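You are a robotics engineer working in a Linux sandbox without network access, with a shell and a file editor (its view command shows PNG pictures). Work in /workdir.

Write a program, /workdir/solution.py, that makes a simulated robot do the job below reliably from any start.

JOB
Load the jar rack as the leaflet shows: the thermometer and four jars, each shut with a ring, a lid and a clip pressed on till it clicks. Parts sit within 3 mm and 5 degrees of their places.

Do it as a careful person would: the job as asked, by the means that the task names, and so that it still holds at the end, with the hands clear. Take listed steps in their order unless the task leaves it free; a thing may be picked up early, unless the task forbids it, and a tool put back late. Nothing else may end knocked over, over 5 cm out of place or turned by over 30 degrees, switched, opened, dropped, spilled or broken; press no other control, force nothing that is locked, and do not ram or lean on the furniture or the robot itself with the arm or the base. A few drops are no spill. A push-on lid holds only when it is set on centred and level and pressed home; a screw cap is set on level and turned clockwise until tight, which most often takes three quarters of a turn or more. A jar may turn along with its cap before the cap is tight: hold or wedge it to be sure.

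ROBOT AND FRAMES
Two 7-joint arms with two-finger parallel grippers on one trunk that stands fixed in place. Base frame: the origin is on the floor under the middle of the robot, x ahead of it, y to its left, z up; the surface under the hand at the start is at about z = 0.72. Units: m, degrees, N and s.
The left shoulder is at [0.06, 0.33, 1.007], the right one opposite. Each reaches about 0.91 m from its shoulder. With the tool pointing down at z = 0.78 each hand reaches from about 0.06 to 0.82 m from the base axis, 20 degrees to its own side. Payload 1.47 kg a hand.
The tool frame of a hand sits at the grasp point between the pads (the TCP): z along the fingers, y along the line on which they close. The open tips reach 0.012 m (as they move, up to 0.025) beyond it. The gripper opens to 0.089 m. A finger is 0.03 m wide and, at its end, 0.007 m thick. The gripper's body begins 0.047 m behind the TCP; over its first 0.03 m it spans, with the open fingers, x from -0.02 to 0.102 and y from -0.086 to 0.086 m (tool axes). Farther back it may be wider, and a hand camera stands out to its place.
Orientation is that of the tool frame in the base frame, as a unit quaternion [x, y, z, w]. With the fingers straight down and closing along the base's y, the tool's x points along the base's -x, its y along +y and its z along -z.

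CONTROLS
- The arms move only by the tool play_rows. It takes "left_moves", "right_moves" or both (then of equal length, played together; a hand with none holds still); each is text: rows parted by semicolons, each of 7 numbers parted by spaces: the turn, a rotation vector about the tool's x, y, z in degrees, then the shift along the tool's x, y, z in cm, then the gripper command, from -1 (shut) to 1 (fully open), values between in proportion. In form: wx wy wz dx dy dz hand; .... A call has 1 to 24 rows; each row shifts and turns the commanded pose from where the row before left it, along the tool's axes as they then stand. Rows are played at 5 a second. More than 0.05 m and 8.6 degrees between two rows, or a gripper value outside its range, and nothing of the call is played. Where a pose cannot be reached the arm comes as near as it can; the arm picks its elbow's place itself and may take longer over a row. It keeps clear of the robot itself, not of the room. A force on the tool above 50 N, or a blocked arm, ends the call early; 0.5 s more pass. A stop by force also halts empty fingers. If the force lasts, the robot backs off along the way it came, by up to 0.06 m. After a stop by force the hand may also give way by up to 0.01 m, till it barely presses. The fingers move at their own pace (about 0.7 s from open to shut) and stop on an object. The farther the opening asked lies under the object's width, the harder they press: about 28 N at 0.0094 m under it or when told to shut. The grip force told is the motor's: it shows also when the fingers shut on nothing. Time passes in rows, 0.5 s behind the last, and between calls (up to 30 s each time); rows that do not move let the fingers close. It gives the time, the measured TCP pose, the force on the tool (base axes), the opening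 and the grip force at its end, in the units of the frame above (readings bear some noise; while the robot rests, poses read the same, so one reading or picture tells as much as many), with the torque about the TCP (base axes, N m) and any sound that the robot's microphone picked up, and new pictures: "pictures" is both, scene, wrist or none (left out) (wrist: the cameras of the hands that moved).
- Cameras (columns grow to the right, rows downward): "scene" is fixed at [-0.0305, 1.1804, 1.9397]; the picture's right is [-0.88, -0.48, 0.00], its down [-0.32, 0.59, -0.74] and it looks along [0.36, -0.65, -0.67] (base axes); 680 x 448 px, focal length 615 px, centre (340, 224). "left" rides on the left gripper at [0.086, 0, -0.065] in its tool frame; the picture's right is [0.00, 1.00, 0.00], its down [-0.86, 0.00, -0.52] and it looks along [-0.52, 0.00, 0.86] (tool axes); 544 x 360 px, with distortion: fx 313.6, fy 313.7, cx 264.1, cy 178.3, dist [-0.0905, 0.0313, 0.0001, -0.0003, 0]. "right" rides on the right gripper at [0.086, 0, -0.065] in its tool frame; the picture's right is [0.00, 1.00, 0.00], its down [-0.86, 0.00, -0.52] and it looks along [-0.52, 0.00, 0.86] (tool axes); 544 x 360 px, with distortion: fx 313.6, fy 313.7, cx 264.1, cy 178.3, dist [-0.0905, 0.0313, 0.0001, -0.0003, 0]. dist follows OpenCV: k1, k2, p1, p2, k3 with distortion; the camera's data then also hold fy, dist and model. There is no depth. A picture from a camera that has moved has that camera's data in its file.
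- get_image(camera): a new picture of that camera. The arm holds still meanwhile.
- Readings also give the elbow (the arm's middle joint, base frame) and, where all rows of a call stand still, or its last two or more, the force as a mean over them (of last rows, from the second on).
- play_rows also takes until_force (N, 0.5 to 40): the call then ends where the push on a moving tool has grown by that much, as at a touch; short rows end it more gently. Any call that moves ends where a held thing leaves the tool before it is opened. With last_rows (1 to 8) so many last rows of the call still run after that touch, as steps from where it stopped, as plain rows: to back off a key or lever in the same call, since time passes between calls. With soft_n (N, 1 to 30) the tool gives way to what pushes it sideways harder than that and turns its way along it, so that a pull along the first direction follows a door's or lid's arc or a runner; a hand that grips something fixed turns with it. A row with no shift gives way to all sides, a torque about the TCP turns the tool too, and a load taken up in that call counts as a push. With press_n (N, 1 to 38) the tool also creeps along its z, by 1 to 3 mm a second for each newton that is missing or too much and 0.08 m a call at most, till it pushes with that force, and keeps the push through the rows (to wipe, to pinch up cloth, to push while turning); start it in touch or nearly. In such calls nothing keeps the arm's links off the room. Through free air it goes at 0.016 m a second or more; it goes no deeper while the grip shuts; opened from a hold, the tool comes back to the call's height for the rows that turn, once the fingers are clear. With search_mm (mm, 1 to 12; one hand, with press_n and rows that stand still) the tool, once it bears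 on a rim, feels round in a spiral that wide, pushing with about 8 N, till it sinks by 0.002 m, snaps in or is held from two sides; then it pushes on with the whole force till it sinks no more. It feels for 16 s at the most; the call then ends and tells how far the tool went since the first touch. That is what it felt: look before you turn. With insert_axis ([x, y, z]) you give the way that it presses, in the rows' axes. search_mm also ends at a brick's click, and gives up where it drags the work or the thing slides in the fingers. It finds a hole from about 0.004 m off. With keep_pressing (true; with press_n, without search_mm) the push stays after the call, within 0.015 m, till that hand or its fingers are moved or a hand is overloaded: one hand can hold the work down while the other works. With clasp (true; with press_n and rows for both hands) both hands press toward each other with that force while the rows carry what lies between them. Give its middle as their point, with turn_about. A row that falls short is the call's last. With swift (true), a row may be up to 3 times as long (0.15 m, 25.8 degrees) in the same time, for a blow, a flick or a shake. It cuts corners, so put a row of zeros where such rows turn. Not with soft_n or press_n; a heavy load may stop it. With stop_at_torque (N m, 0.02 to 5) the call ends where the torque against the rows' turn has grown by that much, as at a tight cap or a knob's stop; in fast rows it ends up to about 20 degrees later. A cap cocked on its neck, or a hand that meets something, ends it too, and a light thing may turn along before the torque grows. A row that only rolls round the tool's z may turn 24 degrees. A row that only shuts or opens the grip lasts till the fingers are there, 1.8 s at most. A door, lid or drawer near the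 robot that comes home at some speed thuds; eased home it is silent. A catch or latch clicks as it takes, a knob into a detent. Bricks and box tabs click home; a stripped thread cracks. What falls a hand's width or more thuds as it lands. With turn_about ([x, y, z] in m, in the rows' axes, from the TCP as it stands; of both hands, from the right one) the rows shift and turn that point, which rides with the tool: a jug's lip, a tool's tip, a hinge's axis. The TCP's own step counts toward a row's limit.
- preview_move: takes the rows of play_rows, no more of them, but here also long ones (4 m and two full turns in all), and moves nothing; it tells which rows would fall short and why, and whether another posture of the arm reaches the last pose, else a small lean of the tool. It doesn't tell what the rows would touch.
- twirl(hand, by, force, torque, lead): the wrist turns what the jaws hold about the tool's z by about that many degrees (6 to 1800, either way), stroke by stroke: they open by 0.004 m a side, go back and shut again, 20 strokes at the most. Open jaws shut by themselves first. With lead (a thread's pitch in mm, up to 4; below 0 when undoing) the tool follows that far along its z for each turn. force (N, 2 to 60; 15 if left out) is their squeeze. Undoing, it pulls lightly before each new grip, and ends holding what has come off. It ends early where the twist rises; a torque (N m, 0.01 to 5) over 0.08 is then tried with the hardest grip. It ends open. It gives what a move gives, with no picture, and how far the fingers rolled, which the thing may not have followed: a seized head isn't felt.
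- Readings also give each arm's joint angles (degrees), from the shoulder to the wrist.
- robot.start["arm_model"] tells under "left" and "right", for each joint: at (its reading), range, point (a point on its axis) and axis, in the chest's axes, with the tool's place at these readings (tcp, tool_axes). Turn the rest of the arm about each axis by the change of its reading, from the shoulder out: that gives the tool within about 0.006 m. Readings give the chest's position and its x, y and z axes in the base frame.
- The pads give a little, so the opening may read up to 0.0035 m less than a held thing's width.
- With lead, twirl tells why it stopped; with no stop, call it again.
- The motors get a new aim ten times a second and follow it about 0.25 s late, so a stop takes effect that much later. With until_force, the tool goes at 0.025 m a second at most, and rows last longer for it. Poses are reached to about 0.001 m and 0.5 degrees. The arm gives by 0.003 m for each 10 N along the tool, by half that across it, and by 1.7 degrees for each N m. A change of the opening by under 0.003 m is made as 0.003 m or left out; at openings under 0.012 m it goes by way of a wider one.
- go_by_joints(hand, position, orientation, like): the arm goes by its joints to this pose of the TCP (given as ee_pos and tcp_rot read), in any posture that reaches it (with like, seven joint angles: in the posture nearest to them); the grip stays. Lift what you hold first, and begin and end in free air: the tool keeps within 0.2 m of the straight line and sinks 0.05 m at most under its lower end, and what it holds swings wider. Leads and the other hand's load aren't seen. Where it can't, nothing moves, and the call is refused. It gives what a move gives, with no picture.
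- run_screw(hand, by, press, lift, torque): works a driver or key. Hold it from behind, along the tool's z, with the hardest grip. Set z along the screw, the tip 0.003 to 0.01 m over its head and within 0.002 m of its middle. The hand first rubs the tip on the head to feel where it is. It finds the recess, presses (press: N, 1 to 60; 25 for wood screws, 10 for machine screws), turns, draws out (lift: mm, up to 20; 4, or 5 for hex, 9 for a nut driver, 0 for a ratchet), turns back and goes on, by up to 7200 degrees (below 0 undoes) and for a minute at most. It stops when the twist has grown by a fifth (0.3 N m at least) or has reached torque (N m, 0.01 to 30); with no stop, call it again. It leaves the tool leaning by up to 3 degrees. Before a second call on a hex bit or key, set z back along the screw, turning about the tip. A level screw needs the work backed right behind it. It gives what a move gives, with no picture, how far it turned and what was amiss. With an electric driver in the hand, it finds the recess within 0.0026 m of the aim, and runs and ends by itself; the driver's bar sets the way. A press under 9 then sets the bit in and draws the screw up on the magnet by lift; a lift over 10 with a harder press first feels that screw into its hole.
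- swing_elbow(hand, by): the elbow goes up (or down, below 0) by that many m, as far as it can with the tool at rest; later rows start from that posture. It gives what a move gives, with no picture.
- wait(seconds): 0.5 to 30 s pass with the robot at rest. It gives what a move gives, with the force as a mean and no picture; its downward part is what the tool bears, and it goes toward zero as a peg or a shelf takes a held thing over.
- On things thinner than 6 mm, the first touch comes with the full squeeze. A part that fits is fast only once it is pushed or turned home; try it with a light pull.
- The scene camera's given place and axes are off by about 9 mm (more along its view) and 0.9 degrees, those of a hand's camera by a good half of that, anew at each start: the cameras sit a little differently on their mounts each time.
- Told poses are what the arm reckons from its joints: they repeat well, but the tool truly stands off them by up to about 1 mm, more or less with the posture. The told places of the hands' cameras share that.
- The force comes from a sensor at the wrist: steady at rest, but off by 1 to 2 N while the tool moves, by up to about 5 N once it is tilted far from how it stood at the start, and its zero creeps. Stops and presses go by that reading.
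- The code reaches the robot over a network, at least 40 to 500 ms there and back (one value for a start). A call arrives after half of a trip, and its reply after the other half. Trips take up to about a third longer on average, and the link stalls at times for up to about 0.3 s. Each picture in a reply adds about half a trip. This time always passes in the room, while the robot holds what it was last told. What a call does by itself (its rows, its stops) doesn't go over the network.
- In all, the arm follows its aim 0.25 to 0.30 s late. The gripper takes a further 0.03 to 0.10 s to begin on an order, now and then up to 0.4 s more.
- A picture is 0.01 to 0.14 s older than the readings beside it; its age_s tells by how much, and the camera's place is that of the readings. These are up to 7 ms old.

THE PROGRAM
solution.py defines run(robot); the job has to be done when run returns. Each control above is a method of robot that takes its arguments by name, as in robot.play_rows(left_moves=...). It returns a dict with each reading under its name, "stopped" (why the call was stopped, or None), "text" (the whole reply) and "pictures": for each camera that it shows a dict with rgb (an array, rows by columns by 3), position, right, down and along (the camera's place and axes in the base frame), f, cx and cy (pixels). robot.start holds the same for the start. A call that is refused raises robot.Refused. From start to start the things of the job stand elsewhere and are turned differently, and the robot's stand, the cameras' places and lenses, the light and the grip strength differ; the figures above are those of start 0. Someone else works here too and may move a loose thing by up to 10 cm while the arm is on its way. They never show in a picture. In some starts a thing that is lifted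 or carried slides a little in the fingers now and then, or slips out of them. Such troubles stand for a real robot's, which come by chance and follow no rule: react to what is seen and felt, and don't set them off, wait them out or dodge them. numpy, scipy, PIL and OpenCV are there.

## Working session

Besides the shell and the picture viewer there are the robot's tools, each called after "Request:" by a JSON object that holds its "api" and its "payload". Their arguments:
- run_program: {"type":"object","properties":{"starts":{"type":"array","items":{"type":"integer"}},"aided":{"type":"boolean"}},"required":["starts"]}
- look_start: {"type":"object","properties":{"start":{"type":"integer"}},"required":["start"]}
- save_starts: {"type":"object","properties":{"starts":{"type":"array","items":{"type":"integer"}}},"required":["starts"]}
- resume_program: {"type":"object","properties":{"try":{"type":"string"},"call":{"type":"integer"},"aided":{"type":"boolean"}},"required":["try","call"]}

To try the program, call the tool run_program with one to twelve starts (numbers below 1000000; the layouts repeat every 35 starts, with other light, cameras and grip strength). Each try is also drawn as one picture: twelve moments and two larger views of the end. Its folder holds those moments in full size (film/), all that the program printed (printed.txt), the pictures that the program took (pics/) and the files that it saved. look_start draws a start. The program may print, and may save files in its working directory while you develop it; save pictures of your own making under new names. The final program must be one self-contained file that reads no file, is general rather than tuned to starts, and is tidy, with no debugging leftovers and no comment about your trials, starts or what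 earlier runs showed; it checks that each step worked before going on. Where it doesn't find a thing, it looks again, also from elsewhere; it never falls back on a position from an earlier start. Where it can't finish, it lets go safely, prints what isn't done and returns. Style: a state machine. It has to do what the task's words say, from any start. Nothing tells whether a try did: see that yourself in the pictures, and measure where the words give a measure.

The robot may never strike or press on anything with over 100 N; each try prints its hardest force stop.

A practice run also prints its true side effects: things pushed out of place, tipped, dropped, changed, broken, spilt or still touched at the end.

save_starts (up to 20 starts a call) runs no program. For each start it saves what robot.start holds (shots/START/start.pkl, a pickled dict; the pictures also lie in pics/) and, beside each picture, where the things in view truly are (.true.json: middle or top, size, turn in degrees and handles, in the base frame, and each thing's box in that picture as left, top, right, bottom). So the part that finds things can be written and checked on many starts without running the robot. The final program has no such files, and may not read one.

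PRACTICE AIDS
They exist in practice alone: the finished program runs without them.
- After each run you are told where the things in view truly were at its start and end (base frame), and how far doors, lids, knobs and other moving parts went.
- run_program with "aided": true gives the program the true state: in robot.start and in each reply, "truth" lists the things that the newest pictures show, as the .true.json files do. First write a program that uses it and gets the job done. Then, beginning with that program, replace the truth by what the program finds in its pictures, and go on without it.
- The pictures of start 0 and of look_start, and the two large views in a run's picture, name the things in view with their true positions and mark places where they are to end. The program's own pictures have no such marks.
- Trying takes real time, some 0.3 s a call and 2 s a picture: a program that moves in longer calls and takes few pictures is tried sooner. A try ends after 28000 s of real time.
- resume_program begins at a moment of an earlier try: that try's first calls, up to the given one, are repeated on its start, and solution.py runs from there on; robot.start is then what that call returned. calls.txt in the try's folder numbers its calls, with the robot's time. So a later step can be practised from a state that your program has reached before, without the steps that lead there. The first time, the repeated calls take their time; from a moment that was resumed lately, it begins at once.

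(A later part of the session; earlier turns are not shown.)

```bash
cd /workdir; cat src/e_find.py
```

```text
# ---------------------------------------------------------------- finding things in pictures

FLAT = np.array([1, 1, 0.001, 0.001, 0.001, 1])
VIEW_ERROR = 0.0003
TIPS = np.array([0, -12, 12, -24, 24]) * DEG
score_of = attrgetter("score")


def agreement(shape, frames, views, slop, masked=True):
    """For each of many poses, how well the pictures' edges run along the shape's outline, give or take slop."""
    total, count = np.zeros(len(frames)), np.zeros(len(frames))
    for view in views:
        if not view.inside(view.project(apply(frames[::1 + len(frames) // 8], shape.edges[:, :3]))).any():
            continue
        grain = cv2.GaussianBlur(view.grain, (0, 0), np.clip(0.6 * slop * view.scale(place_of(frames[0])), 0.5, 8))
        for first in range(0, len(frames), 160):
            part = slice(first, first + 160)
            points, tangents, shown = shape.outline(frames[part], view.eye)
            pixels, normal = view.normals(points, tangents)
            shown &= view.sees(pixels) if masked else view.inside(pixels)
            total[part] += np.sum(dot(view.sample(grain, pixels), doubled(normal)) * shown, -1)
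            count[part] += shown.sum(-1)
    return total / (count + 0.3 * count.max() + 1)


def uncovered(points, view, others):
    """Which of a cluster of points none of the other things hides."""
    middle = points.reshape(-1, 3).mean(0)
    way, size = view.eye - middle, np.linalg.norm(points - middle, axis=-1).max()
    free = np.ones(points.shape[:-1], bool)
    for other in others:
        along = np.clip((other.place - middle) @ way / (way @ way), 0, 1)
        if np.linalg.norm(middle + along * way - other.place) < size + other.kind.shape.size:
            free &= ~other.hides(points + 0.003 * unit(view.eye - points), view.eye)
    return free


def likeness(kind, frames, views, others=()):
    """For each of many poses, how much the kind's paint shows on it rather than beside it."""
    shares = []
    for marks in kind.marks, kind.beside:
        total, count = 0, 0.1
        for view in views:
            points, shown = shown_marks(marks, frames, view.eye)
            pixels, shown = view.project(points), shown * uncovered(points, view, others)
            seen = shown * view.sees(pixels)
            total += np.sum(view.paint(kind.paint, pixels) * seen, -1)
            count += seen.sum(-1) + 0.3 * shown.sum(-1) / len(views)
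        shares.append(total / count)
    return 1.15 * (shares[0] - 0.7 * shares[1])


def in_sight(shape, frames, view, masked=True):
    points, tangents, shown = shape.outline(frames, view.eye)
    pixels = view.project(points)
    return points, tangents, shown & (view.sees(pixels) if masked else view.inside(pixels))


def exposure(thing, outlook, others):
    """How many of a thing's edge samples would show."""
    points, _, shown = in_sight(thing.kind.shape, thing.frame, outlook)
    return np.sum(shown & uncovered(points, outlook, others))


def sightings(shape, frame, view, reach, others=(), masked=True):
    """The shape's visible edge samples, with offset, clearness and slope of the edges found there."""
    points, tangents, shown = in_sight(shape, frame, view, masked)
    shown &= uncovered(points, view, others)
    if not shown.any():
        return np.zeros((0, 3)), np.zeros(0), np.zeros(0), np.zeros((0, 3))
    return points[shown], *view.edges(points[shown], tangents[shown], reach)


def leverage(points, slope, pivot):
    """How edge offsets answer to a shift along, and a turn about, the pivot's axes."""
    return np.c_[slope @ pivot[:3, :3], np.cross(points - place_of(pivot), slope) @ pivot[:3, :3]]


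def robust_step(rows, offsets, clear, spread, moved, reach):
    """The step that explains the offsets best, given each unknown's spread and how far it has moved."""
    rows, step = rows * spread, np.zeros(len(spread))
    for _ in range(5):
        weight = clear / (1 + ((offsets - rows @ step) / max(0.4, reach / 3)) ** 2)
        step = np.linalg.solve((rows.T * weight) @ rows + np.eye(len(spread)),
                               (rows.T * weight) @ offsets - moved / spread)
    return step * spread


def settle(kind, frame, views, spread, others=(), axes=np.eye(3), reaches=(3, 3, 2, 2)):
    """Pulls a pose onto the pictures' edges; each picture may be off a little. The score tells how much shows there."""
    spread = np.r_[spread, np.full(3 * len(views), VIEW_ERROR * (len(views) > 1) + 1e-6)]
    moved = np.zeros(len(spread))
    for reach in reaches:
        seen = [sightings(kind.shape, shifted(frame, nudge), view, reach, others)
                for view, nudge in zip(views, moved[6:].reshape(-1, 3))]
        points, offsets, clear, slope = map(np.concatenate, zip(*seen))
        pivot = pose(axes, place_of(frame))
        rows = np.c_[leverage(points, slope, pivot), block_diag(*[sighting[3] for sighting in seen])]
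        step = robust_step(rows, offsets, clear, spread, moved, reach)
        frame, moved = pivot @ motion(step[:6]) @ np.linalg.inv(pivot) @ frame, moved + step
    slack = 0.5 + 0.0003 * np.linalg.norm(slope, axis=1)
    found = np.sum(clear * np.exp(-((offsets - rows @ step) / slack) ** 2))
    found /= 0.7 * len(clear) + 0.3 * sum(in_sight(kind.shape, frame, view)[2].sum() for view in views) + 10
    return Thing(kind, frame, found * np.clip(kind.plain + likeness(kind, frame[None], views, others)[0], 0, 1))


def narrow(kind, frames, views, slop, spread, others=(), axes=np.eye(3), tries=4):
    """The best fit near any of many rough poses: rank, scatter and rank again, then settle the best few."""
    dice = np.random.default_rng(0)
    scatter, given = spread / spread[:3].max(), frames[:len(frames) == 1]
    while True:
        merit = agreement(kind.shape, frames, views, slop) + 0.3 * likeness(kind, frames, views)
        frames = frames[np.argsort(-merit)[:16]]
        if slop < 0.0015:
            break
        steps = dice.normal(size=(len(frames), 320 // len(frames), 6)) * scatter * 0.7 * slop
        steps[:, 0] = 0
        pivots = pose(axes, place_of(frames))[:, None]
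        frames = (pivots @ motion(steps) @ np.linalg.inv(pivots) @ frames[:, None]).reshape(-1, 4, 4)
        slop *= 0.55
    fits = [settle(kind, frame, views, spread, others, axes) for frame in (*given, *frames[:tries])]
    return max(fits, key=score_of)


def looseness(kind, shift=0.004):
    """The spread of a pose: its shift, and a turn that moves the thing's rim as far."""
    return shift * np.r_[1, 1, 1, np.ones(3) / kind.shape.size]


def track(thing, views, others, slop=0.004):
    """The thing where the pictures show it now, if it has but slid a little."""
    others = [other for other in others if other is not thing]
    return narrow(thing.kind, thing.frame[None], views, slop, FLAT * looseness(thing.kind), others)


def showing(views, point):
    return [view for view in views if view.sees(view.project(point[None]))[0]]


def find_furniture(kind, views, others):
    """Looks all over the table, but for the others' places, for one of the large things."""
    spots = grid(np.arange(0.25, 1.05, 0.035), around(0.7, 0.035), [TABLE])
    spots = spots[np.all([apart(spots, other.place) > 0.1 for other in others] + [spots[:, 2] > 0], 0)]
    frames = pose(headings(15)[:1 if kind is RACK else 24 if kind is LEAFLET else 6, None], spots).reshape(-1, 4, 4)
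    frames = frames[np.argsort(-likeness(kind, frames, views))]
    fits, (tries, step) = [], (6, 0.04) if kind is LEAFLET else (16, 0.2)
    while len(fits) < tries and not any(fit.score > max(1.3 * kind.sure, 0.38) for fit in fits):
        away = apart(place_of(frames), place_of(frames[0]))
        best, frames = frames[away < 0.1][:12], frames[away > step]
        for twist in headings(15, 90) if kind is RACK else UPRIGHT if kind is LEAFLET else headings(90):
            fits.append(narrow(kind, best @ pose(twist, 0 * Z), views, 0.02, FLAT * looseness(kind), tries=1))
    return max(fits, key=score_of)


class Planes:
    """The pictures laid onto level planes and averaged there: edges agree at the height where they truly are."""
    CELL, STOREY, BORDER = 0.002, 0.004, 40

    def __init__(self, views, middle, reach):
        self.views, self.made = views, {}
        xs, ys = (middle[i] + around(reach[i] + self.BORDER * self.CELL, self.CELL) for i in (0, 1))
        self.points = grid(xs, ys, [0]).reshape(len(xs), len(ys), 3)

    def layers(self, storey, paint):
        """The two parts of the edges' doubled normals, and the paint."""
        if (storey, paint) not in self.made:
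            total, count = 0, 0.5
            for view in self.views:
                pixels = view.project(self.points + storey * self.STOREY * Z)
                seen = cv2.erode(view.sees(pixels).astype(np.float32), None)[..., None]
                grain = grain_of(view.sample(view.smooth, pixels), 0.05 * view.sample(view.light, pixels))
                total, count = total + seen * np.dstack([grain * [-1, 1], view.paint(paint, pixels)]), count + seen
            self.made[storey, paint] = cv2.split(cv2.GaussianBlur((total / count).astype(np.float32), (0, 0), 0.7))
        return self.made[storey, paint]

    def match(self, kind, frame):
        """For each cell, how well the kind would fit there, turned and raised like the frame."""
        points, tangents, shown = kind.shape.outline(frame, 10 * Z)
        shown = np.flatnonzero(shown & (np.abs(tangents[:, 2]) < 0.7))
        shown = shown[::1 + len(shown) // 45]
        points, tangents = points[shown], unit(tangents[shown] * (1, 1, 0))
        normals = doubled(np.cross(tangents, Z)) / (len(shown) + 8)
        beyond = points + 0.035 * tangents * np.sign(dot(points, tangents))[:, None]
        terms = [(point, layer, weight * normal[layer]) for places, weight in ((points, 1), (beyond, -0.6))
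                 for point, normal in zip(places, normals) for layer in (0, 1)]
        for marks, weight in (kind.marks, 0.3), (kind.beside, -0.2):
            points, shown = shown_marks(marks, frame, 10 * Z)
            terms += [(point, 2, weight * share / shown.sum()) for point, share in zip(points, shown) if share]
        rows, columns = np.array(self.points.shape[:2]) - 2 * self.BORDER
        merit = np.zeros((rows, columns), np.float32)
        for point, layer, weight in terms:
            i, j = np.clip(np.rint(point[:2] / self.CELL).astype(int) + self.BORDER, 0, 2 * self.BORDER)
            image = self.layers(round(point[2] / self.STOREY), kind.paint)[layer]
            cv2.scaleAdd(image[i:i + rows, j:j + columns], weight, merit, merit)
        return merit

    def search(self, kind, ways):
        """Rough poses of all that looks like the kind, turned and raised in one of the ways; best first."""
        spots = self.points[self.BORDER:-self.BORDER, self.BORDER:-self.BORDER]
        merits, rough = [], []
        for frames in ways:
            best, which = 0, 0
            for index, frame in enumerate(frames):
                merit = self.match(kind, frame)
                best, which = np.maximum(merit, best), np.where(merit > best, index, which)
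            peaks = (best == cv2.dilate(best, np.ones((11, 11) if kind.spins else (5, 5)))) & (best > 0.15)
            merits.append(best[peaks])
            rough.append(shifted(frames[which[peaks]], spots[peaks]))
        merits, rough = np.concatenate(merits), np.concatenate(rough)
        if len(rough) and not kind.spins:
            merits = merits + agreement(kind.shape, rough, self.views, 0.002)
        return rough[np.argsort(-merits)]


def air_under(thing, others):
    """The gap between a thing and what is under it; below zero if it would stick in that."""
    points, inset = apply(thing.frame, thing.kind.shape.skin), 0.0012
    gap = points[:, 2].min() - TABLE
    for other in others:
        if other.kind is not LEAFLET and apart(other.place, thing.place) < other.kind.shape.size + 0.04:
            inverse = np.linalg.inv(other.frame)
            hit = first_hit(other.kind.shape.solids, apply(inverse, points + 0.01 * Z),
                            apply(inverse, points - 0.09 * Z), inset)
            gap = min(gap, 0.1 * np.min(hit, where=hit > 0, initial=1) - 0.01 - inset)
    return gap


def at_rest(thing, views, others=()):
    """The thing as it would lie firm on a floor, if it nearly does; that is the likelier pose."""
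    kind, frame = thing.kind, thing.frame
    for pitch, floors in kind.rests:
        up = frame[2, :3] * (1, 1, 0) if kind.spins else np.sign(frame[2, 1]) * Y
        up = np.sin(pitch * DEG) * unit(up) + np.cos(pitch * DEG) * Z
        if frame[2, :3] @ up > np.cos(8 * DEG):
            turns = aligning(frame[:3, :3] @ up, Z) @ frame[None, :3, :3]
            firm = min((kind.resting(turns, floor)[0] for floor in floors), key=lambda f: abs(f[2, 3] - frame[2, 3]))
            if abs(firm[2, 3] - frame[2, 3]) < 0.005:
                firm = settle(kind, shifted(firm, thing.place * (1, 1, 0)), views, FLAT * looseness(kind), others)
                return Thing(kind, firm.frame, 1.12 * firm.score)
    return Thing(kind, frame)


def evenness(thing, views, others):
    """How evenly edges of all directions bear a fit out; a shadow's border only bears out those along it."""
    seen = [sightings(thing.kind.shape, thing.frame, view, 2, others) for view in views]
    _, offsets, clear, slope = map(np.concatenate, zip(*seen))
    support = clear * np.exp(-(offsets / (0.7 + 0.0003 * np.linalg.norm(slope, axis=1))) ** 2)
    normals = np.r_[unit(slope), np.sqrt(0.03 * len(slope) + 0.1) * np.eye(3)]
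    weights = np.r_[len(support) * support / (support.sum() + 1e-6), 1, 1, 1]
    return eigh((normals.T * weights) @ normals, normals.T @ normals, eigvals_only=True)[0]


def refit(kind, frame, views, others=(), slop=0.003, tips=(0,)):
    """The resting thing near a rough pose, which is also tried tipped about its x by each of the angles."""
    views = showing(views, place_of(frame))
    if not views:
        return Thing(kind, frame)
    fits = [narrow(kind, frame @ pose(turn(X, [tip]), 0 * Z), views, slop, looseness(kind), others, tries=2)
            for tip in tips]
    if kind.spins and abs(frame[2, 2]) < 0.5:
        reversed_ = pose(turn(Z, np.pi) @ frame[:3, :3], place_of(frame) + np.outer(around(0.012, 0.004), frame[:3, 2]))
        fits.append(narrow(kind, reversed_, views, slop, looseness(kind), others, tries=2))
    fits += [at_rest(fit, views, others) for fit in fits]
    for fit in fits:
        fit.score *= 1 - 0.25 * ramp(abs(air_under(fit, others)), 0.001, 0.005)
        if not kind.spins:
            fit.score *= 1 - 0.6 * ramp(evenness(fit, views, others), 0.68, 0.35)
    return max(fits, key=score_of)


def find_parts(kind, planes, ways, others, likely=()):
    """All that may be parts of a kind, in the ways or at the likely poses, best first, but for the other things."""
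    def fresh(place, known):
        return all(np.linalg.norm(place - thing.place) > 0.02 for thing in known if thing.kind is kind)

    fits = [refit(kind, frame, planes.views, others, slop) for frame in likely for slop in (0.002, 0.006)]
    for frame in planes.search(kind, ways):
        away = np.array([np.linalg.norm(fit.place - place_of(frame)) for fit in fits])
        taken = any(gap < 0.045 and fit.score > 0.5 for gap, fit in zip(away, fits)) and kind.spins
        if fresh(place_of(frame), others) and not taken and np.sum(away < 0.02) < 3:
            fits.append(refit(kind, frame, planes.views, others))
        if len(fits) > 2 * len(likely) + kind.count * (4 if kind.spins else 9):
            break
    found = []
    for fit in sorted(fits, key=score_of, reverse=True):
        if fit.score > 0.8 * kind.sure and fresh(fit.place, [*found, *others]):
            found.append(fit)
    return found


def spun_like(thing, frame):
    """The thing's pose; if it is round, spun about its axis to be most like the frame."""
    if not thing.kind.spins:
        return thing.frame
    return pose(aligning(frame[:3, 2], thing.frame[:3, 2]) @ frame[:3, :3], thing.place)


def lies_at(kind, frame, views, others, tolerance=0.004):
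    """The thing, if the pictures show it within a tolerance of a pose, and no lean or lift fits them better."""
    firm = narrow(kind, frame[None], views, 0.003, FLAT * looseness(kind), others)
    free = narrow(kind, frame[None], views, 0.004, looseness(kind), others)
    for fit in firm, free:
        if (fit.score > max(0.7 * kind.sure, free.score / 1.12) and abs(fit.place[2] - frame[2, 3]) < 0.003
                and apart(fit.place, place_of(frame)) < tolerance
                and angle_between(spun_like(fit, frame), frame) < tolerance / 0.045):
            return Thing(kind, pose(firm.frame[:3, :3], (*fit.place[:2], frame[2, 3])), fit.score)
    return None


def measure_load(load, view, hold):
    """Where a held thing is in the tool's frame. It may have slid or turned between the pads, but seldom has."""
    kind, frame, axes = load.kind, view.tool @ load.frame, view.tool[:3, :3]
    sliding, turning = (looseness(kind) * (1, 0.1, 1, 0.1, share, 0.1) for share in (0.1, 1))
    pivot = pose(axes, apply(frame, np.array([hold.middle]) / 1000)[0])
    swung = pivot @ pose(turn(Y, around(110, 5) * DEG), 0 * Z) @ np.linalg.inv(pivot) @ frame
    fits = {0.0: settle(kind, frame, [view], sliding * (0.2, 1, 0.2, 1, 1, 1), axes=axes),
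            0.05: narrow(kind, frame[None], [view], 0.004, sliding, axes=axes),
            0.11: narrow(kind, frame[None], [view], 0.006, turning, axes=axes),
            0.15: narrow(kind, swung, [view], 0.006, turning, axes=axes)}
    best = fits[max(fits, key=lambda doubt: fits[doubt].score - doubt)]
    if best.score < 0.8 * kind.sure:
        return Thing(kind, load.frame, best.score)
    return Thing(kind, np.linalg.inv(view.tool) @ spun_like(best, frame), best.score)


def tool_for_load(load, target, like):
    """The tool's pose that brings a held thing to a target; of many such poses, the one most like the given."""
    return spun_like(Thing(load.kind, target), like @ load.frame) @ np.linalg.inv(load.frame)


def learn_table(lens, views):
    """The table's colour is the commonest one among the lit pixels."""
    chroma = np.concatenate([view.chroma[view.smooth.max(-1) > 0.6 * np.median(view.smooth)] for view in views])
    counts, bins, _ = np.histogram2d(*chroma.T, bins=around(0.6, 0.01))
    peak = np.unravel_index(np.argmax(ndimage.gaussian_filter(counts, 1.5)), counts.shape)
    lens.table = (bins[list(peak)] + 0.005).astype(np.float32)


def find_mount(lens, finger_views):
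    """A first place of the camera on the hand, from where the fingers show."""
    shifts = grid(around(0.022, 0.002), around(0.016, 0.002), around(0.022, 0.002))
    lens.mount = CAMERA_MOUNT
    merit = sum(agreement(finger_shape(view.gap), view.tool @ pose(UPRIGHT, -shifts), [view], 0.0015, masked=False)
                for view in finger_views)
    lens.mount = shifted(CAMERA_MOUNT, shifts[np.argmax(merit)])


def calibrate(lens, finger_views, views, things):
    """Fits the camera's place on the hand and the poses of flat things together."""
    spread = np.r_[[0.003] * 3, [0.6 * DEG] * 3, np.concatenate([FLAT * looseness(t.kind) for t in things])]
    moved = np.zeros(len(spread))
    for reach in 6, 5, 4, 3, 3, 2, 2, 2:
        rows, offsets, clear = [], [], []
        sources = [(view, 0, sightings(finger_shape(view.gap), view.tool, view, reach + 2, masked=False))
                   for view in finger_views]
        sources += [(view, 6 * slot, sightings(thing.kind.shape, thing.frame, view, reach, set(things) - {thing}))
                    for view in views for slot, thing in enumerate(things, 1)]
        for view, slot, (points, offset, weight, slope) in sources:
            block = np.zeros((len(points), len(spread)))
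            block[:, :6] = -leverage(points, slope, view.camera)
            if slot:
                block[:, slot:slot + 6] = leverage(points, slope, pose(np.eye(3), things[slot // 6 - 1].place))
            rows, offsets, clear = rows + [block], offsets + [offset], clear + [weight * (1 if slot else 2)]
        step = robust_step(*map(np.concatenate, (rows, offsets, clear)), spread, moved, reach)
        moved += step
        lens.mount = lens.mount @ motion(step[:6])
        for thing, part in zip(things, step[6:].reshape(-1, 6)):
            thing.frame = pose(turn(part[3:], 1.0) @ thing.frame[:3, :3], thing.place + part[:3])
```

```bash
cd /workdir; cat dev/clipstat.py; python dev/clipstat.py '03[1236]*' 2>&1 | tail -130 | cut -c1-170
```

```text
import re,glob,sys,numpy as np
np.set_printoptions(precision=1,suppress=True)
num=lambda s:np.array([float(x) for x in re.findall(r'-?\d+\.?\d*',s)])
for f in sorted(glob.glob('/workdir/runs/%s/log.txt'%sys.argv[1])):
    txt=open(f).read()
    for blk in re.split(r'\n(?=  MOVE )',txt)[1:]:
        m=re.match(r'  MOVE clip.* (left|right) hold (\d) (-?\d+)>(-?\d+) seat (\d)',blk)
        if not m or '\nPUT' not in blk: continue
        carry=blk.split('\nCARRY')[1].split('\nPUT')[0]; put=blk.split('\nPUT')[1].split('\nVERIFY')[0]
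        lid=re.findall(r'narrow lid.*ERR \[(.*?)\]',carry); ld=re.findall(r'load \[(.*?)\] change \[(.*?)\] \[(.*?)\]',carry)
        ce=re.findall(r'narrow clip.*ERR \[(.*?)\]',carry)
        rows=[(num(a),num(b),'snap' in c) for a,b,c in re.findall(r'play_rows  \[(.*?)\] F \[(.*?)\](.*)',put)]
        left=re.findall(r'left (-?[\d.]+)',put)
        sn=[i for i,r in enumerate(rows) if r[2]]
        t=rows[1][0]; k=sn[0] if sn else int(np.argmax([r[1][2] for r in rows]))
        print(f.split('/')[-2][1:].replace('_start','_'),m[1][0],m[2],'%4s'%m[4],'lid',num(lid[-1]) if lid else '-','clip',num(ce[0]) if ce else '-','chg',num(ld[-1][1])[[0,2]],num(ld[-1][2])[1],'left',left[0],'d',rows[k][0]-t,'F',rows[k][1].round(),'SNAP' if sn else 'no')
31_72 r 1  -60 lid [-1.1 -0.5 -0.3] clip [-0.9  0.1 -2.3] chg [-0.2  0.1] -0.5 left -0.8 d [ 0.6  0.7 -1.9] F [-2. -3. 12.] SNAP
31_73 r 1   30 lid [-0.3  0.9 -0.3] clip - chg [ 0.5 -0.2] 0.3 left -0.3 d [ 0.   0.3 -1. ] F [-3. -2. 19.] no
31_73 r 1  -30 lid [-0.6  0.2 -0.3] clip [-2.3  0.5 -0.8] chg [-0.4 -0.5] -0.1 left -0.5 d [-1.1  0.8 -2.2] F [-6. -1. 12.] SNAP
31_73 r 1   60 lid [-1.   0.9 -0.3] clip [-1.   0.1 -1.3] chg [0.6 0.9] 0.1 left 0.6 d [ 0.6  0.4 -1.5] F [-3. -1. 18.] no
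31_73 l 1  -30 lid [ 0.  -0.2 -0.3] clip - chg [ 0.1 -0.1] -0.0 left 0.6 d [ 0.8 -1.3 -5.7] F [-1.  1. 18.] SNAP
31_75 r 1   40 lid [-0.5 -0.5 -0.3] clip - chg [ 1.7 -0.7] 0.9 left 0.9 d [-0.1 -0.4 -1.9] F [-6. -2. 16.] SNAP
31_75 l 1  -30 lid [ 0.5 -0.1 -0.3] clip - chg [0.2 0.2] -0.2 left -0.3 d [ 0.9 -0.5 -3.5] F [-3.  2. 17.] SNAP
31_75 r 1  -60 lid [-2.2 -0.  -0.3] clip [-1.5  0.2 -2.2] chg [0.2 0.3] -0.3 left -1.8 d [ 1.7  0.8 -2.1] F [-4. -0. 19.] SNAP
31_75 l 1  -40 lid [ 0.4  0.4 -0.3] clip [-0.5  0.1 -1.2] chg [-0.1  0.3] -0.7 left -0.5 d [ 1.1 -1.  -1.4] F [-0.  2. 17.] SNAP
31_76 r 1   10 lid [-0.9  1.3 -0.3] clip [ 0.   0.8 -0.5] chg [ 0.8 -0.1] 0.1 left -0.1 d [ 1.1  1.1 -1.3] F [-3. -2. 20.] no
31_76 r 1  -60 lid [-0.4 -0.  -0.3] clip - chg [-0.5  0.3] 0.1 left -0.3 d [-0.8  0.8 -2.5] F [-4. -3. 18.] SNAP
31_76 r 1  -30 lid [-1.1  0.1 -0.3] clip [-0.4  0.3 -1.2] chg [-0.2  1. ] 1.9 left 0.2 d [ 0.7  0.7 -4.9] F [-2. -2. 19.] no
31_76 r 1  -60 lid [ 0.4 -0.  -0.3] clip - chg [1.9 2.2] -0.4 left -0.5 d [ 0.7  0.3 -3.7] F [-3. -2. 18.] no
31_79 r 1  -40 lid [-2.3 -0.1 -0.3] clip [-0.9  0.  -3. ] chg [-0.   0.5] -0.3 left -1.7 d [ 0.   0.3 -2. ] F [-0. -1. 17.] SNAP
31_79 r 1  -30 lid [-1.6  0.  -0.3] clip [-1.2  0.2 -1.7] chg [0.1 0.6] -0.3 left -1.8 d [ 0.5  0.1 -3.8] F [-2. -0. 17.] SNAP
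31_79 l 1  -30 lid [ 0.2  0.3 -0.3] clip - chg [3.  2.3] -0.1 left -0.6 d [ 0.2  0.1 -5.6] F [ 1.  2. 19.] no
31_79 r 0    0 lid [ 0.4  0.4 -0.3] clip - chg [-0.   0.2] 0.0 left 5.2 d [-0.1  0.9 -1.1] F [-4. -2. 19.] SNAP
31_79 l 1  -30 lid [ 0.4  0.9 -0.3] clip - chg [ 0.  -0.1] 0.0 left 0.7 d [-0.3  0.  -5.9] F [-1.  3. 18.] no
32_100 l 1  -40 lid - clip - chg [-1.   0.2] -0.1 left -0.6 d [-0.3 -0.5 -2.2] F [-5.  2. 19.] SNAP
32_100 l 1  -40 lid - clip - chg [-0.4  0.1] -0.6 left -1.0 d [ -1.    0.5 -10.2] F [-1.  0. 17.] SNAP
32_100 l 1  -30 lid - clip - chg [-0.3  0.1] -0.3 left -0.1 d [ 0.4 -0.8 -1.4] F [-2.  2. 16.] SNAP
32_100 l 1  -30 lid - clip - chg [-0.2 -0.2] -0.2 left -0.3 d [-0.6 -0.2 -1.8] F [-4.  3. 18.] SNAP
32_101 l 0    0 lid - clip - chg [-1.1  3. ] 0.8 left -1.2 d [ 0.8 -0.1 -1.9] F [-5.  2. 23.] SNAP
32_101 r 1  -30 lid - clip - chg [0.5 0.3] -0.4 left -1.7 d [ 0.6  0.1 -1.4] F [-4. -5. 19.] SNAP
32_101 r 1  -60 lid - clip - chg [-0.4  0.3] -0.3 left -3.6 d [ 1.2  1.1 -5.6] F [-0. -3. 21.] no
32_101 r 0    0 lid - clip - chg [0.2 0.2] 0.5 left -1.6 d [ 0.7  0.7 -1.5] F [-4. -4. 22.] SNAP
32_101 r 1  -30 lid - clip - chg [-0. -0.] -0.1 left 0.1 d [ 1.4  0.  -8. ] F [-0. -3. 18.] SNAP
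32_104 r 0   10 lid - clip - chg [-0.8  3.7] 1.1 left -0.9 d [ 0.7  0.3 -1.8] F [-3. -4. 26.] SNAP
32_104 l 1  -40 lid - clip - chg [0.6 0.4] 0.3 left 0.1 d [ 0.4  0.  -5.3] F [ 0.  1. 19.] SNAP
32_104 r 1  -30 lid - clip - chg [1.5 4.6] 3.9 left -0.7 d [ 0.7  1.3 -1.5] F [-2. -4. 19.] no
32_104 r 1   50 lid - clip - chg [0.1 0.9] 0.5 left 1.8 d [ 0.9  0.5 -2.2] F [-2. -4. 20.] no
32_115 r 1  -30 lid - clip - chg [0.2 0.6] 1.9 left -0.2 d [ 1.1  1.  -4.4] F [-2. -1. 18.] SNAP
32_115 l 1  -30 lid - clip - chg [0.  1.3] 1.9 left 0.4 d [ 0.5 -0.5 -2.1] F [-5.  2. 17.] SNAP
32_115 r 1  -40 lid - clip - chg [-0.5 -0.4] -2.2 left 0.2 d [-0.1  0.7 -9.8] F [ 1.  1. 19.] SNAP
32_115 r 1   60 lid - clip - chg [0.2 0.7] -0.1 left -0.4 d [ 0.   0.3 -1.7] F [-5. -4. 18.] SNAP
32_48 r 1  -20 lid - clip - chg [ 0.1 -1.1] -0.0 left -2.1 d [ 1.4  0.7 -0.6] F [-2. -1. 20.] no
32_48 l 0  -10 lid - clip - chg [-1.4  3.1] 0.7 left -1.7 d [-0.3 -0.1 -2.1] F [-4.  0. 25.] SNAP
32_48 r 1  -60 lid - clip - chg [-0.3  1.3] -0.6 left -5.0 d [ 2.1  1.1 -6.1] F [-0. -1. 20.] no
32_48 l 1   10 lid - clip - chg [ 0.6 -0.7] 0.2 left -0.6 d [ 0.2 -1.1 -1.7] F [-5.  2. 18.] SNAP
32_48 r 1   60 lid - clip - chg [0.3 1.3] -0.7 left -0.6 d [ 0.2 -0.4 -2. ] F [-5. -4. 16.] SNAP
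32_49 r 1   50 lid - clip - chg [-2.5  3.5] 1.0 left -2.6 d [ 0.2  0.6 -2.4] F [-3. -2. 15.] SNAP
32_49 r 1  -60 lid - clip - chg [0.6 0.2] 0.1 left -1.8 d [ 0.2  0.4 -0.3] F [-2. -2. 19.] no
32_49 l 0    0 lid - clip - chg [-1.5  3.7] 1.0 left -0.5 d [ 0.8 -0.5 -1.6] F [-4.  3. 15.] SNAP
32_49 l 1  -30 lid - clip - chg [-0.   0.3] -0.1 left -0.5 d [-0.1  0.3 -1.4] F [-4.  2. 15.] SNAP
32_49 r 1   60 lid - clip - chg [-0.8  0.8] 0.0 left 1.1 d [ 0.9  0.4 -1.4] F [-3. -2. 22.] no
32_51 r 1   20 lid - clip - chg [-0.3  0.2] 0.1 left -0.4 d [ 0.   0.8 -1.4] F [-2. -1. 18.] SNAP
32_51 l 1   10 lid - clip - chg [-1.6  5.8] 0.6 left -1.1 d [ 0.1  0.2 -1.7] F [-5.  2. 17.] SNAP
32_51 r 1  -30 lid - clip - chg [0.2 0.5] -0.6 left -0.7 d [ 0.7  0.8 -1.3] F [-3. -3. 18.] no
32_51 r 1  -40 lid - clip - chg [-0.  -0.3] -0.8 left -0.6 d [-0.3 -0.1 -1.8] F [-4. -4. 16.] SNAP
32_54 l 1  -30 lid - clip - chg [-0.4 -0.5] 0.8 left -0.4 d [-0.3  0.2 -2.3] F [-5.  2. 15.] SNAP
32_54 l 1  -30 lid - clip - chg [-0.9  0.9] 3.7 left 0.6 d [ 0.6 -0.4 -2.9] F [-2.  2. 13.] SNAP
32_54 r 1  -60 lid - clip - chg [-0.5  0.3] -0.4 left -4.2 d [ 0.9  0.9 -0.5] F [-3. -1. 21.] no
32_54 l 0    0 lid - clip - chg [ 0.7 -0.2] 0.5 left -1.3 d [-0.1 -0.6 -1.5] F [-3.  2. 18.] SNAP
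32_54 r 1   50 lid - clip - chg [0.7 1. ] -0.4 left 1.1 d [ 0.4  0.  -2.1] F [-2. -2. 20.] no
32_58 r 1  -40 lid - clip - chg [ 0.3 -0.6] -0.7 left -0.8 d [-0.2  0.4 -1.7] F [-4. -1. 14.] SNAP
32_58 l 1  -30 lid - clip - chg [-0.3  0.2] 0.0 left -0.4 d [ 1.1  0.2 -1.2] F [-3.  2. 17.] no
32_58 r 1  -30 lid - clip - chg [0. 0.] -0.0 left 0.5 d [-0.2  0.5 -6.3] F [-2. -1. 17.] SNAP
32_58 r 1  -40 lid - clip - chg [-0.2 -0.7] -0.4 left -0.5 d [-0.2  0.9 -2.4] F [-4. -1. 18.] SNAP
32_61 r 1   10 lid - clip - chg [-0.1  0.4] -0.2 left 0.5 d [ 0.9  0.3 -1.3] F [-3. -2. 13.] SNAP
32_61 r 1  -30 lid - clip - chg [0. 0.] -0.1 left -0.5 d [-0.5  0.2 -1.5] F [-2. -2. 13.] SNAP
32_61 r 1  -30 lid - clip - chg [0.7 0.1] -0.3 left -0.3 d [ 0.5  0.7 -1.4] F [-3. -3. 19.] no
32_61 r 1  -30 lid - clip - chg [0.4 0. ] -0.2 left -0.7 d [ 0.9  0.9 -0.6] F [-4. -4. 18.] no
32_62 r 1   10 lid - clip - chg [ 0.4 -1.9] 0.7 left -1.3 d [-0.2 -0.2 -4.8] F [-2. -2. 16.] SNAP
32_62 l 1  -40 lid - clip - chg [-0.2 -1. ] -0.4 left -0.8 d [ 0.2  0.3 -1.6] F [-4.  2. 12.] SNAP
32_62 r 1  -30 lid - clip - chg [-0.5  0. ] 1.2 left -0.5 d [ 0.5  0.3 -2. ] F [-3. -3. 14.] SNAP
32_62 r 1  -30 lid - clip - chg [ 0.2 -0.1] -0.0 left -0.7 d [ 0.4  0.5 -2.2] F [-2. -3. 11.] SNAP
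33_56 r 0   10 lid - clip - chg [0.2 0.7] -0.0 left 0.7 d [ 1.5  0.5 -1.5] F [-2. -1. 21.] SNAP
33_56 r 0  -20 lid - clip - chg [-0.5 -0.5] 0.1 left 0.3 d [-0.2 -0.3 -2.1] F [-4. -4. 20.] SNAP
33_56 r 1   60 lid - clip - chg [-2.3  2.3] 1.5 left 0.3 d [ 0.8  0.4 -2.1] F [-2. -3. 19.] SNAP
33_56 r 1  -30 lid - clip - chg [ 0.6 -0.1] -0.3 left 0.5 d [-0.3  0.6 -1.7] F [-4. -3. 16.] SNAP
33_63 r 1  -30 lid - clip - chg [-0.3  0.4] -0.2 left -1.0 d [ 1.1  1.  -0.9] F [-3. -2. 18.] no
33_63 r 1  -30 lid - clip - chg [-0.4 -0.1] -0.2 left -1.0 d [ 0.4  0.3 -4.7] F [-2. -2. 17.] SNAP
33_63 r 1  -30 lid - clip - chg [-0.2  0.3] -0.3 left -1.4 d [ 0.4 -0.5 -5.6] F [-2. -2. 19.] SNAP
33_63 r 1  -30 lid - clip - chg [0.1 0.2] -0.4 left -0.9 d [-0.2 -0.1 -4.7] F [-2. -1. 16.] SNAP
33_64 r 1   10 lid - clip - chg [-0.5 -0.5] 0.3 left -1.0 d [ 1.3  0.  -3.6] F [-3. -2. 18.] SNAP
33_64 r 0  -10 lid - clip - chg [-1.2  3.6] 1.5 left -2.7 d [-0.2  0.4 -1.5] F [-4. -1. 13.] SNAP
33_64 r 1  -30 lid - clip - chg [ 0.3 -0.3] -0.0 left -0.4 d [-0.4  1.  -3.9] F [-2. -2. 16.] SNAP
33_64 l 1  -40 lid - clip - chg [-0.4 -0.3] -0.6 left -0.5 d [-0.3 -0.3 -1.8] F [-6.  3. 17.] SNAP
33_67 r 1  -40 lid - clip - chg [-0.2 -0.4] -0.2 left -0.4 d [ 1.1  0.9 -3.1] F [-4. -3. 20.] SNAP
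33_67 r 1   60 lid - clip - chg [-0.1  0.4] 0.5 left -6.0 d [ 3.   0.5 -4. ] F [ 1. -1. 14.] no
33_67 r 1   50 lid - clip - chg [-0.1  1.2] 0.5 left 0.7 d [ 0.7  0.6 -5.3] F [-3. -1. 17.] SNAP
33_67 r 1  -30 lid - clip - chg [-0.5  0.3] -0.2 left -0.9 d [ 1.3  0.8 -1.2] F [-3. -2. 20.] no
33_68 r 1   50 lid - clip - chg [ 0.6 -0.5] -0.3 left -1.6 d [ 0.8  0.2 -1.9] F [-5. -2. 17.] SNAP
33_68 r 1   50 lid - clip - chg [0.6 0.6] -0.1 left -0.7 d [-0.2 -0.1 -1.7] F [-5. -2. 15.] SNAP
33_68 r 1  -40 lid - clip - chg [ 0.2 -0. ] 0.2 left 1.6 d [ 1.2  0.4 -4.2] F [-1. -2. 17.] no
33_68 l 0    0 lid - clip - chg [-1.7  3.8] 0.4 left -1.1 d [ 0.2 -0.1 -1.5] F [-2.  2. 18.] SNAP
33_68 r 1  -40 lid - clip - chg [ 0.2 -0.5] -0.4 left -0.5 d [-0.5  0.1 -8.5] F [-1. -1. 17.] SNAP
33_70 r 1  -30 lid - clip - chg [-0.  -0.2] -0.3 left -0.5 d [ 0.1  0.  -2.1] F [-3. -3. 16.] SNAP
33_70 l 0   20 lid - clip - chg [-0.3  0.3] 0.0 left 1.9 d [ 0.8 -0.6 -1.5] F [-1.  2. 15.] SNAP
33_70 r 1  -30 lid - clip - chg [ 0.5 -0.1] -0.4 left -0.0 d [-0.4 -0.3 -1.5] F [-2. -4. 16.] SNAP
33_70 r 1  -30 lid - clip - chg [-0. -0.] 0.0 left 0.8 d [-0.3  1.2 -6.1] F [-2. -2. 16.] no
33_74 r 1  -20 lid - clip - chg [ 0.3 -0.5] -0.3 left 0.0 d [ 0.7  0.4 -2.6] F [-3. -2. 19.] no
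33_74 l 1  -30 lid - clip - chg [0.5 0.8] -0.0 left -0.6 d [ 0.3  0.5 -4.8] F [-1.  1. 16.] SNAP
33_74 l 1  -40 lid - clip - chg [-0.3 -0.6] -0.3 left -0.4 d [ 0.4 -0.8 -2.2] F [ 0.  2. 16.] SNAP
33_74 l 1  -30 lid - clip - chg [0.1 0.1] -0.2 left -0.9 d [ 0.9 -0.8 -1.6] F [-2.  3. 16.] SNAP
33_83 r 1  -20 lid - clip - chg [0.9 4.5] -1.5 left 0.5 d [ 0.3 -0.1 -2.8] F [-3.  0. 15.] SNAP
33_83 r 1   30 lid - clip - chg [ 0.4 -0.1] 0.2 left -1.4 d [-0.3  1.1 -6.2] F [-3.  1. 19.] SNAP
33_83 r 1  -40 lid - clip - chg [ 0.2 -0.1] -0.3 left 2.5 d [ 0.2  0.3 -3.9] F [-3. -0. 19.] SNAP
33_83 l 1  -30 lid - clip - chg [-0.4  0.8] 2.1 left -0.2 d [ 0.5 -0.4 -3.1] F [-3.  2. 17.] SNAP
33_85 r 1   30 lid - clip - chg [ 0.5 -0.5] -0.0 left 2.1 d [ 0.7  0.2 -4.8] F [-2. -2. 12.] no
33_85 l 1  -30 lid - clip - chg [-0. -0.] 0.1 left 0.9 d [ 1.3 -0.4 -3. ] F [-3.  0. 17.] no
33_85 r 1   10 lid - clip - chg [ 0.7 -0.1] 0.6 left 0.9 d [ 1.7  1.3 -1.9] F [-2. -2. 21.] no
33_85 r 1  -30 lid - clip - chg [1.1 0.1] 0.7 left 0.4 d [ 0.   0.3 -1.8] F [-3. -2. 15.] SNAP
33_90 r 0    0 lid - clip - chg [-1.3  7.5] 0.1 left -1.8 d [ 0.1  0.7 -1.6] F [-4. -3. 18.] SNAP
33_90 r 1  -30 lid - clip - chg [0.  0.1] -0.5 left -0.4 d [ 0.1  0.5 -1.6] F [-2. -3. 12.] SNAP
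33_90 r 1  -30 lid - clip - chg [0.3 0.1] 0.4 left -1.2 d [ 0.7  0.4 -2.1] F [-4. -3. 17.] SNAP
33_90 r 1  -30 lid - clip - chg [0. 0.] -0.1 left -0.8 d [ 0.5  0.7 -2.4] F [-3. -2. 18.] SNAP
33_92 r 1  -40 lid - clip - chg [-0.  -0.3] -0.4 left -0.8 d [ 0.2 -0.5 -2.2] F [-5. -2. 22.] SNAP
33_92 r 1  -30 lid - clip - chg [ 0.1 -0. ] 0.1 left -0.2 d [ 1.   0.3 -7.4] F [-0.  1. 17.] no
33_92 r 1  -50 lid - clip - chg [0.1 0.1] -0.5 left -0.6 d [ 0.8  0.5 -1.7] F [-2. -2. 17.] SNAP
33_92 l 1  -30 lid - clip - chg [-0.   0.1] 0.0 left 0.2 d [ 0.3 -0.2 -4.7] F [-1.  2. 18.] no
36_121 r 1   30 lid [ 1.1  0.1 -0.3] clip - chg [ 1.  -0.7] 0.6 left -2.1 d [-0.3  0.  -1.7] F [-5. -2. 16.] SNAP
36_121 l 1   10 lid [-0.2 -1.2 -0.3] clip [ 0.6 -0.9 -1.5] chg [0.2 0.6] -0.0 left -0.6 d [ 1.1 -0.4 -1.3] F [-5.  1. 21.] no
36_121 r 1   60 lid [ 0.5  0.1 -0.3] clip [ 0.6 -0.  -0.4] chg [0.3 0.5] 0.0 left 0.2 d [ 0.7  0.4 -2. ] F [-5. -3. 25.] SNAP
36_121 r 1  -40 lid [ 0.4  0.1 -0.3] clip - chg [1.6 1. ] -0.1 left -0.4 d [-0.7 -0.2 -2.3] F [-6. -3. 19.] SNAP
36_126 r 0   10 lid [ 0.8 -1.1 -0.3] clip - chg [-0.5  0.1] 0.2 left -0.2 d [-0.1 -0.2 -1.7] F [-6. -4. 23.] SNAP
36_126 r 0    0 lid [ 0.7 -1.2 -0.3] clip [ 1.2 -1.4 -2.1] chg [ 0.1 -0.3] 0.1 left -1.5 d [ 0.3  0.7 -1.3] F [-4. -3. 18.] SNAP
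36_126 r 1  -30 lid [-0.  -1.2 -0.3] clip [ 1.3 -1.3 -2.7] chg [-0. -0.] -0.0 left -0.4 d [ 0.9  0.9 -3.6] F [-3. -2. 14.] SNAP
36_126 r 1  -30 lid [-0.5 -1.  -0.3] clip - chg [ 0.3 -0.2] 3.8 left -1.1 d [ 0.8  0.6 -2.8] F [-3. -2. 13.] SNAP
36_128 l 1  -30 lid [ 0.2 -0.1 -0.3] clip [-0.7 -0.7 -1.1] chg [ 0.2 -0.3] -0.3 left -0.4 d [ 0.6 -0.2 -3.9] F [-2.  1. 15.] SNAP
36_128 l 1  -30 lid [ 0.2 -1.3 -0.3] clip - chg [ 0.2 -0.1] -0.1 left 1.3 d [-0.2 -0.1 -2.3] F [-5.  2. 16.] SNAP
36_128 r 1  -30 lid [ 1.1  0.  -0.3] clip [ 0.4 -0.8 -1.3] chg [-0.1 -0.1] 0.1 left -0.0 d [-0.5  0.8 -6.4] F [-2. -1. 16.] SNAP
36_128 r 1  -40 lid [-0.3  0.1 -0.3] clip - chg [0.1 0.2] -0.6 left -1.4 d [ 0.4  0.6 -6.4] F [ 0.  0. 18.] SNAP
36_131 r 1   10 lid [-1.1 -0.2 -0.3] clip - chg [0.3 0.5] 0.0 left -0.8 d [ 0.4  1.  -2.1] F [-5. -1. 15.] SNAP
36_131 r 1  -40 lid [-0.3 -0.1 -0.3] clip [-1.2  0.  -1.2] chg [ 1.2 -0.5] 0.1 left -0.2 d [-0.2  0.3 -2.1] F [-2. -2. 14.] SNAP
36_131 r 1  -30 lid [-0.9  0.  -0.3] clip [-0.9 -0.1 -2. ] chg [1.6 0.7] 0.7 left -0.5 d [ 0.3  0.4 -2.3] F [-3. -3. 22.] no
36_132 r 0    0 lid [-0.1 -0.9 -0.3] clip - chg [-0.6  0.8] 0.4 left -0.3 d [ 0.7  0.3 -1.7] F [-3. -2. 27.] SNAP
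36_132 l 1  -30 lid [-0.2 -0.3 -0.3] clip [-0.2  0.3 -2.3] chg [-0.5  0.5] 1.6 left -1.4 d [ 0.6 -1.  -2.1] F [-1.  2. 13.] SNAP
36_132 r 1  -30 lid [-1.6 -0.1 -0.3] clip - chg [0.1 1.9] -0.8 left -0.0 d [ 0.3  0.1 -3.2] F [-6. -4. 20.] SNAP
36_132 l 1  -40 lid [-0.7  0.5 -0.3] clip [-0.4  0.3 -1.5] chg [ 0.8 -0.4] -0.3 left -0.7 d [ 0.3 -0.5 -1.9] F [-1.  1. 16.] SNAP
```

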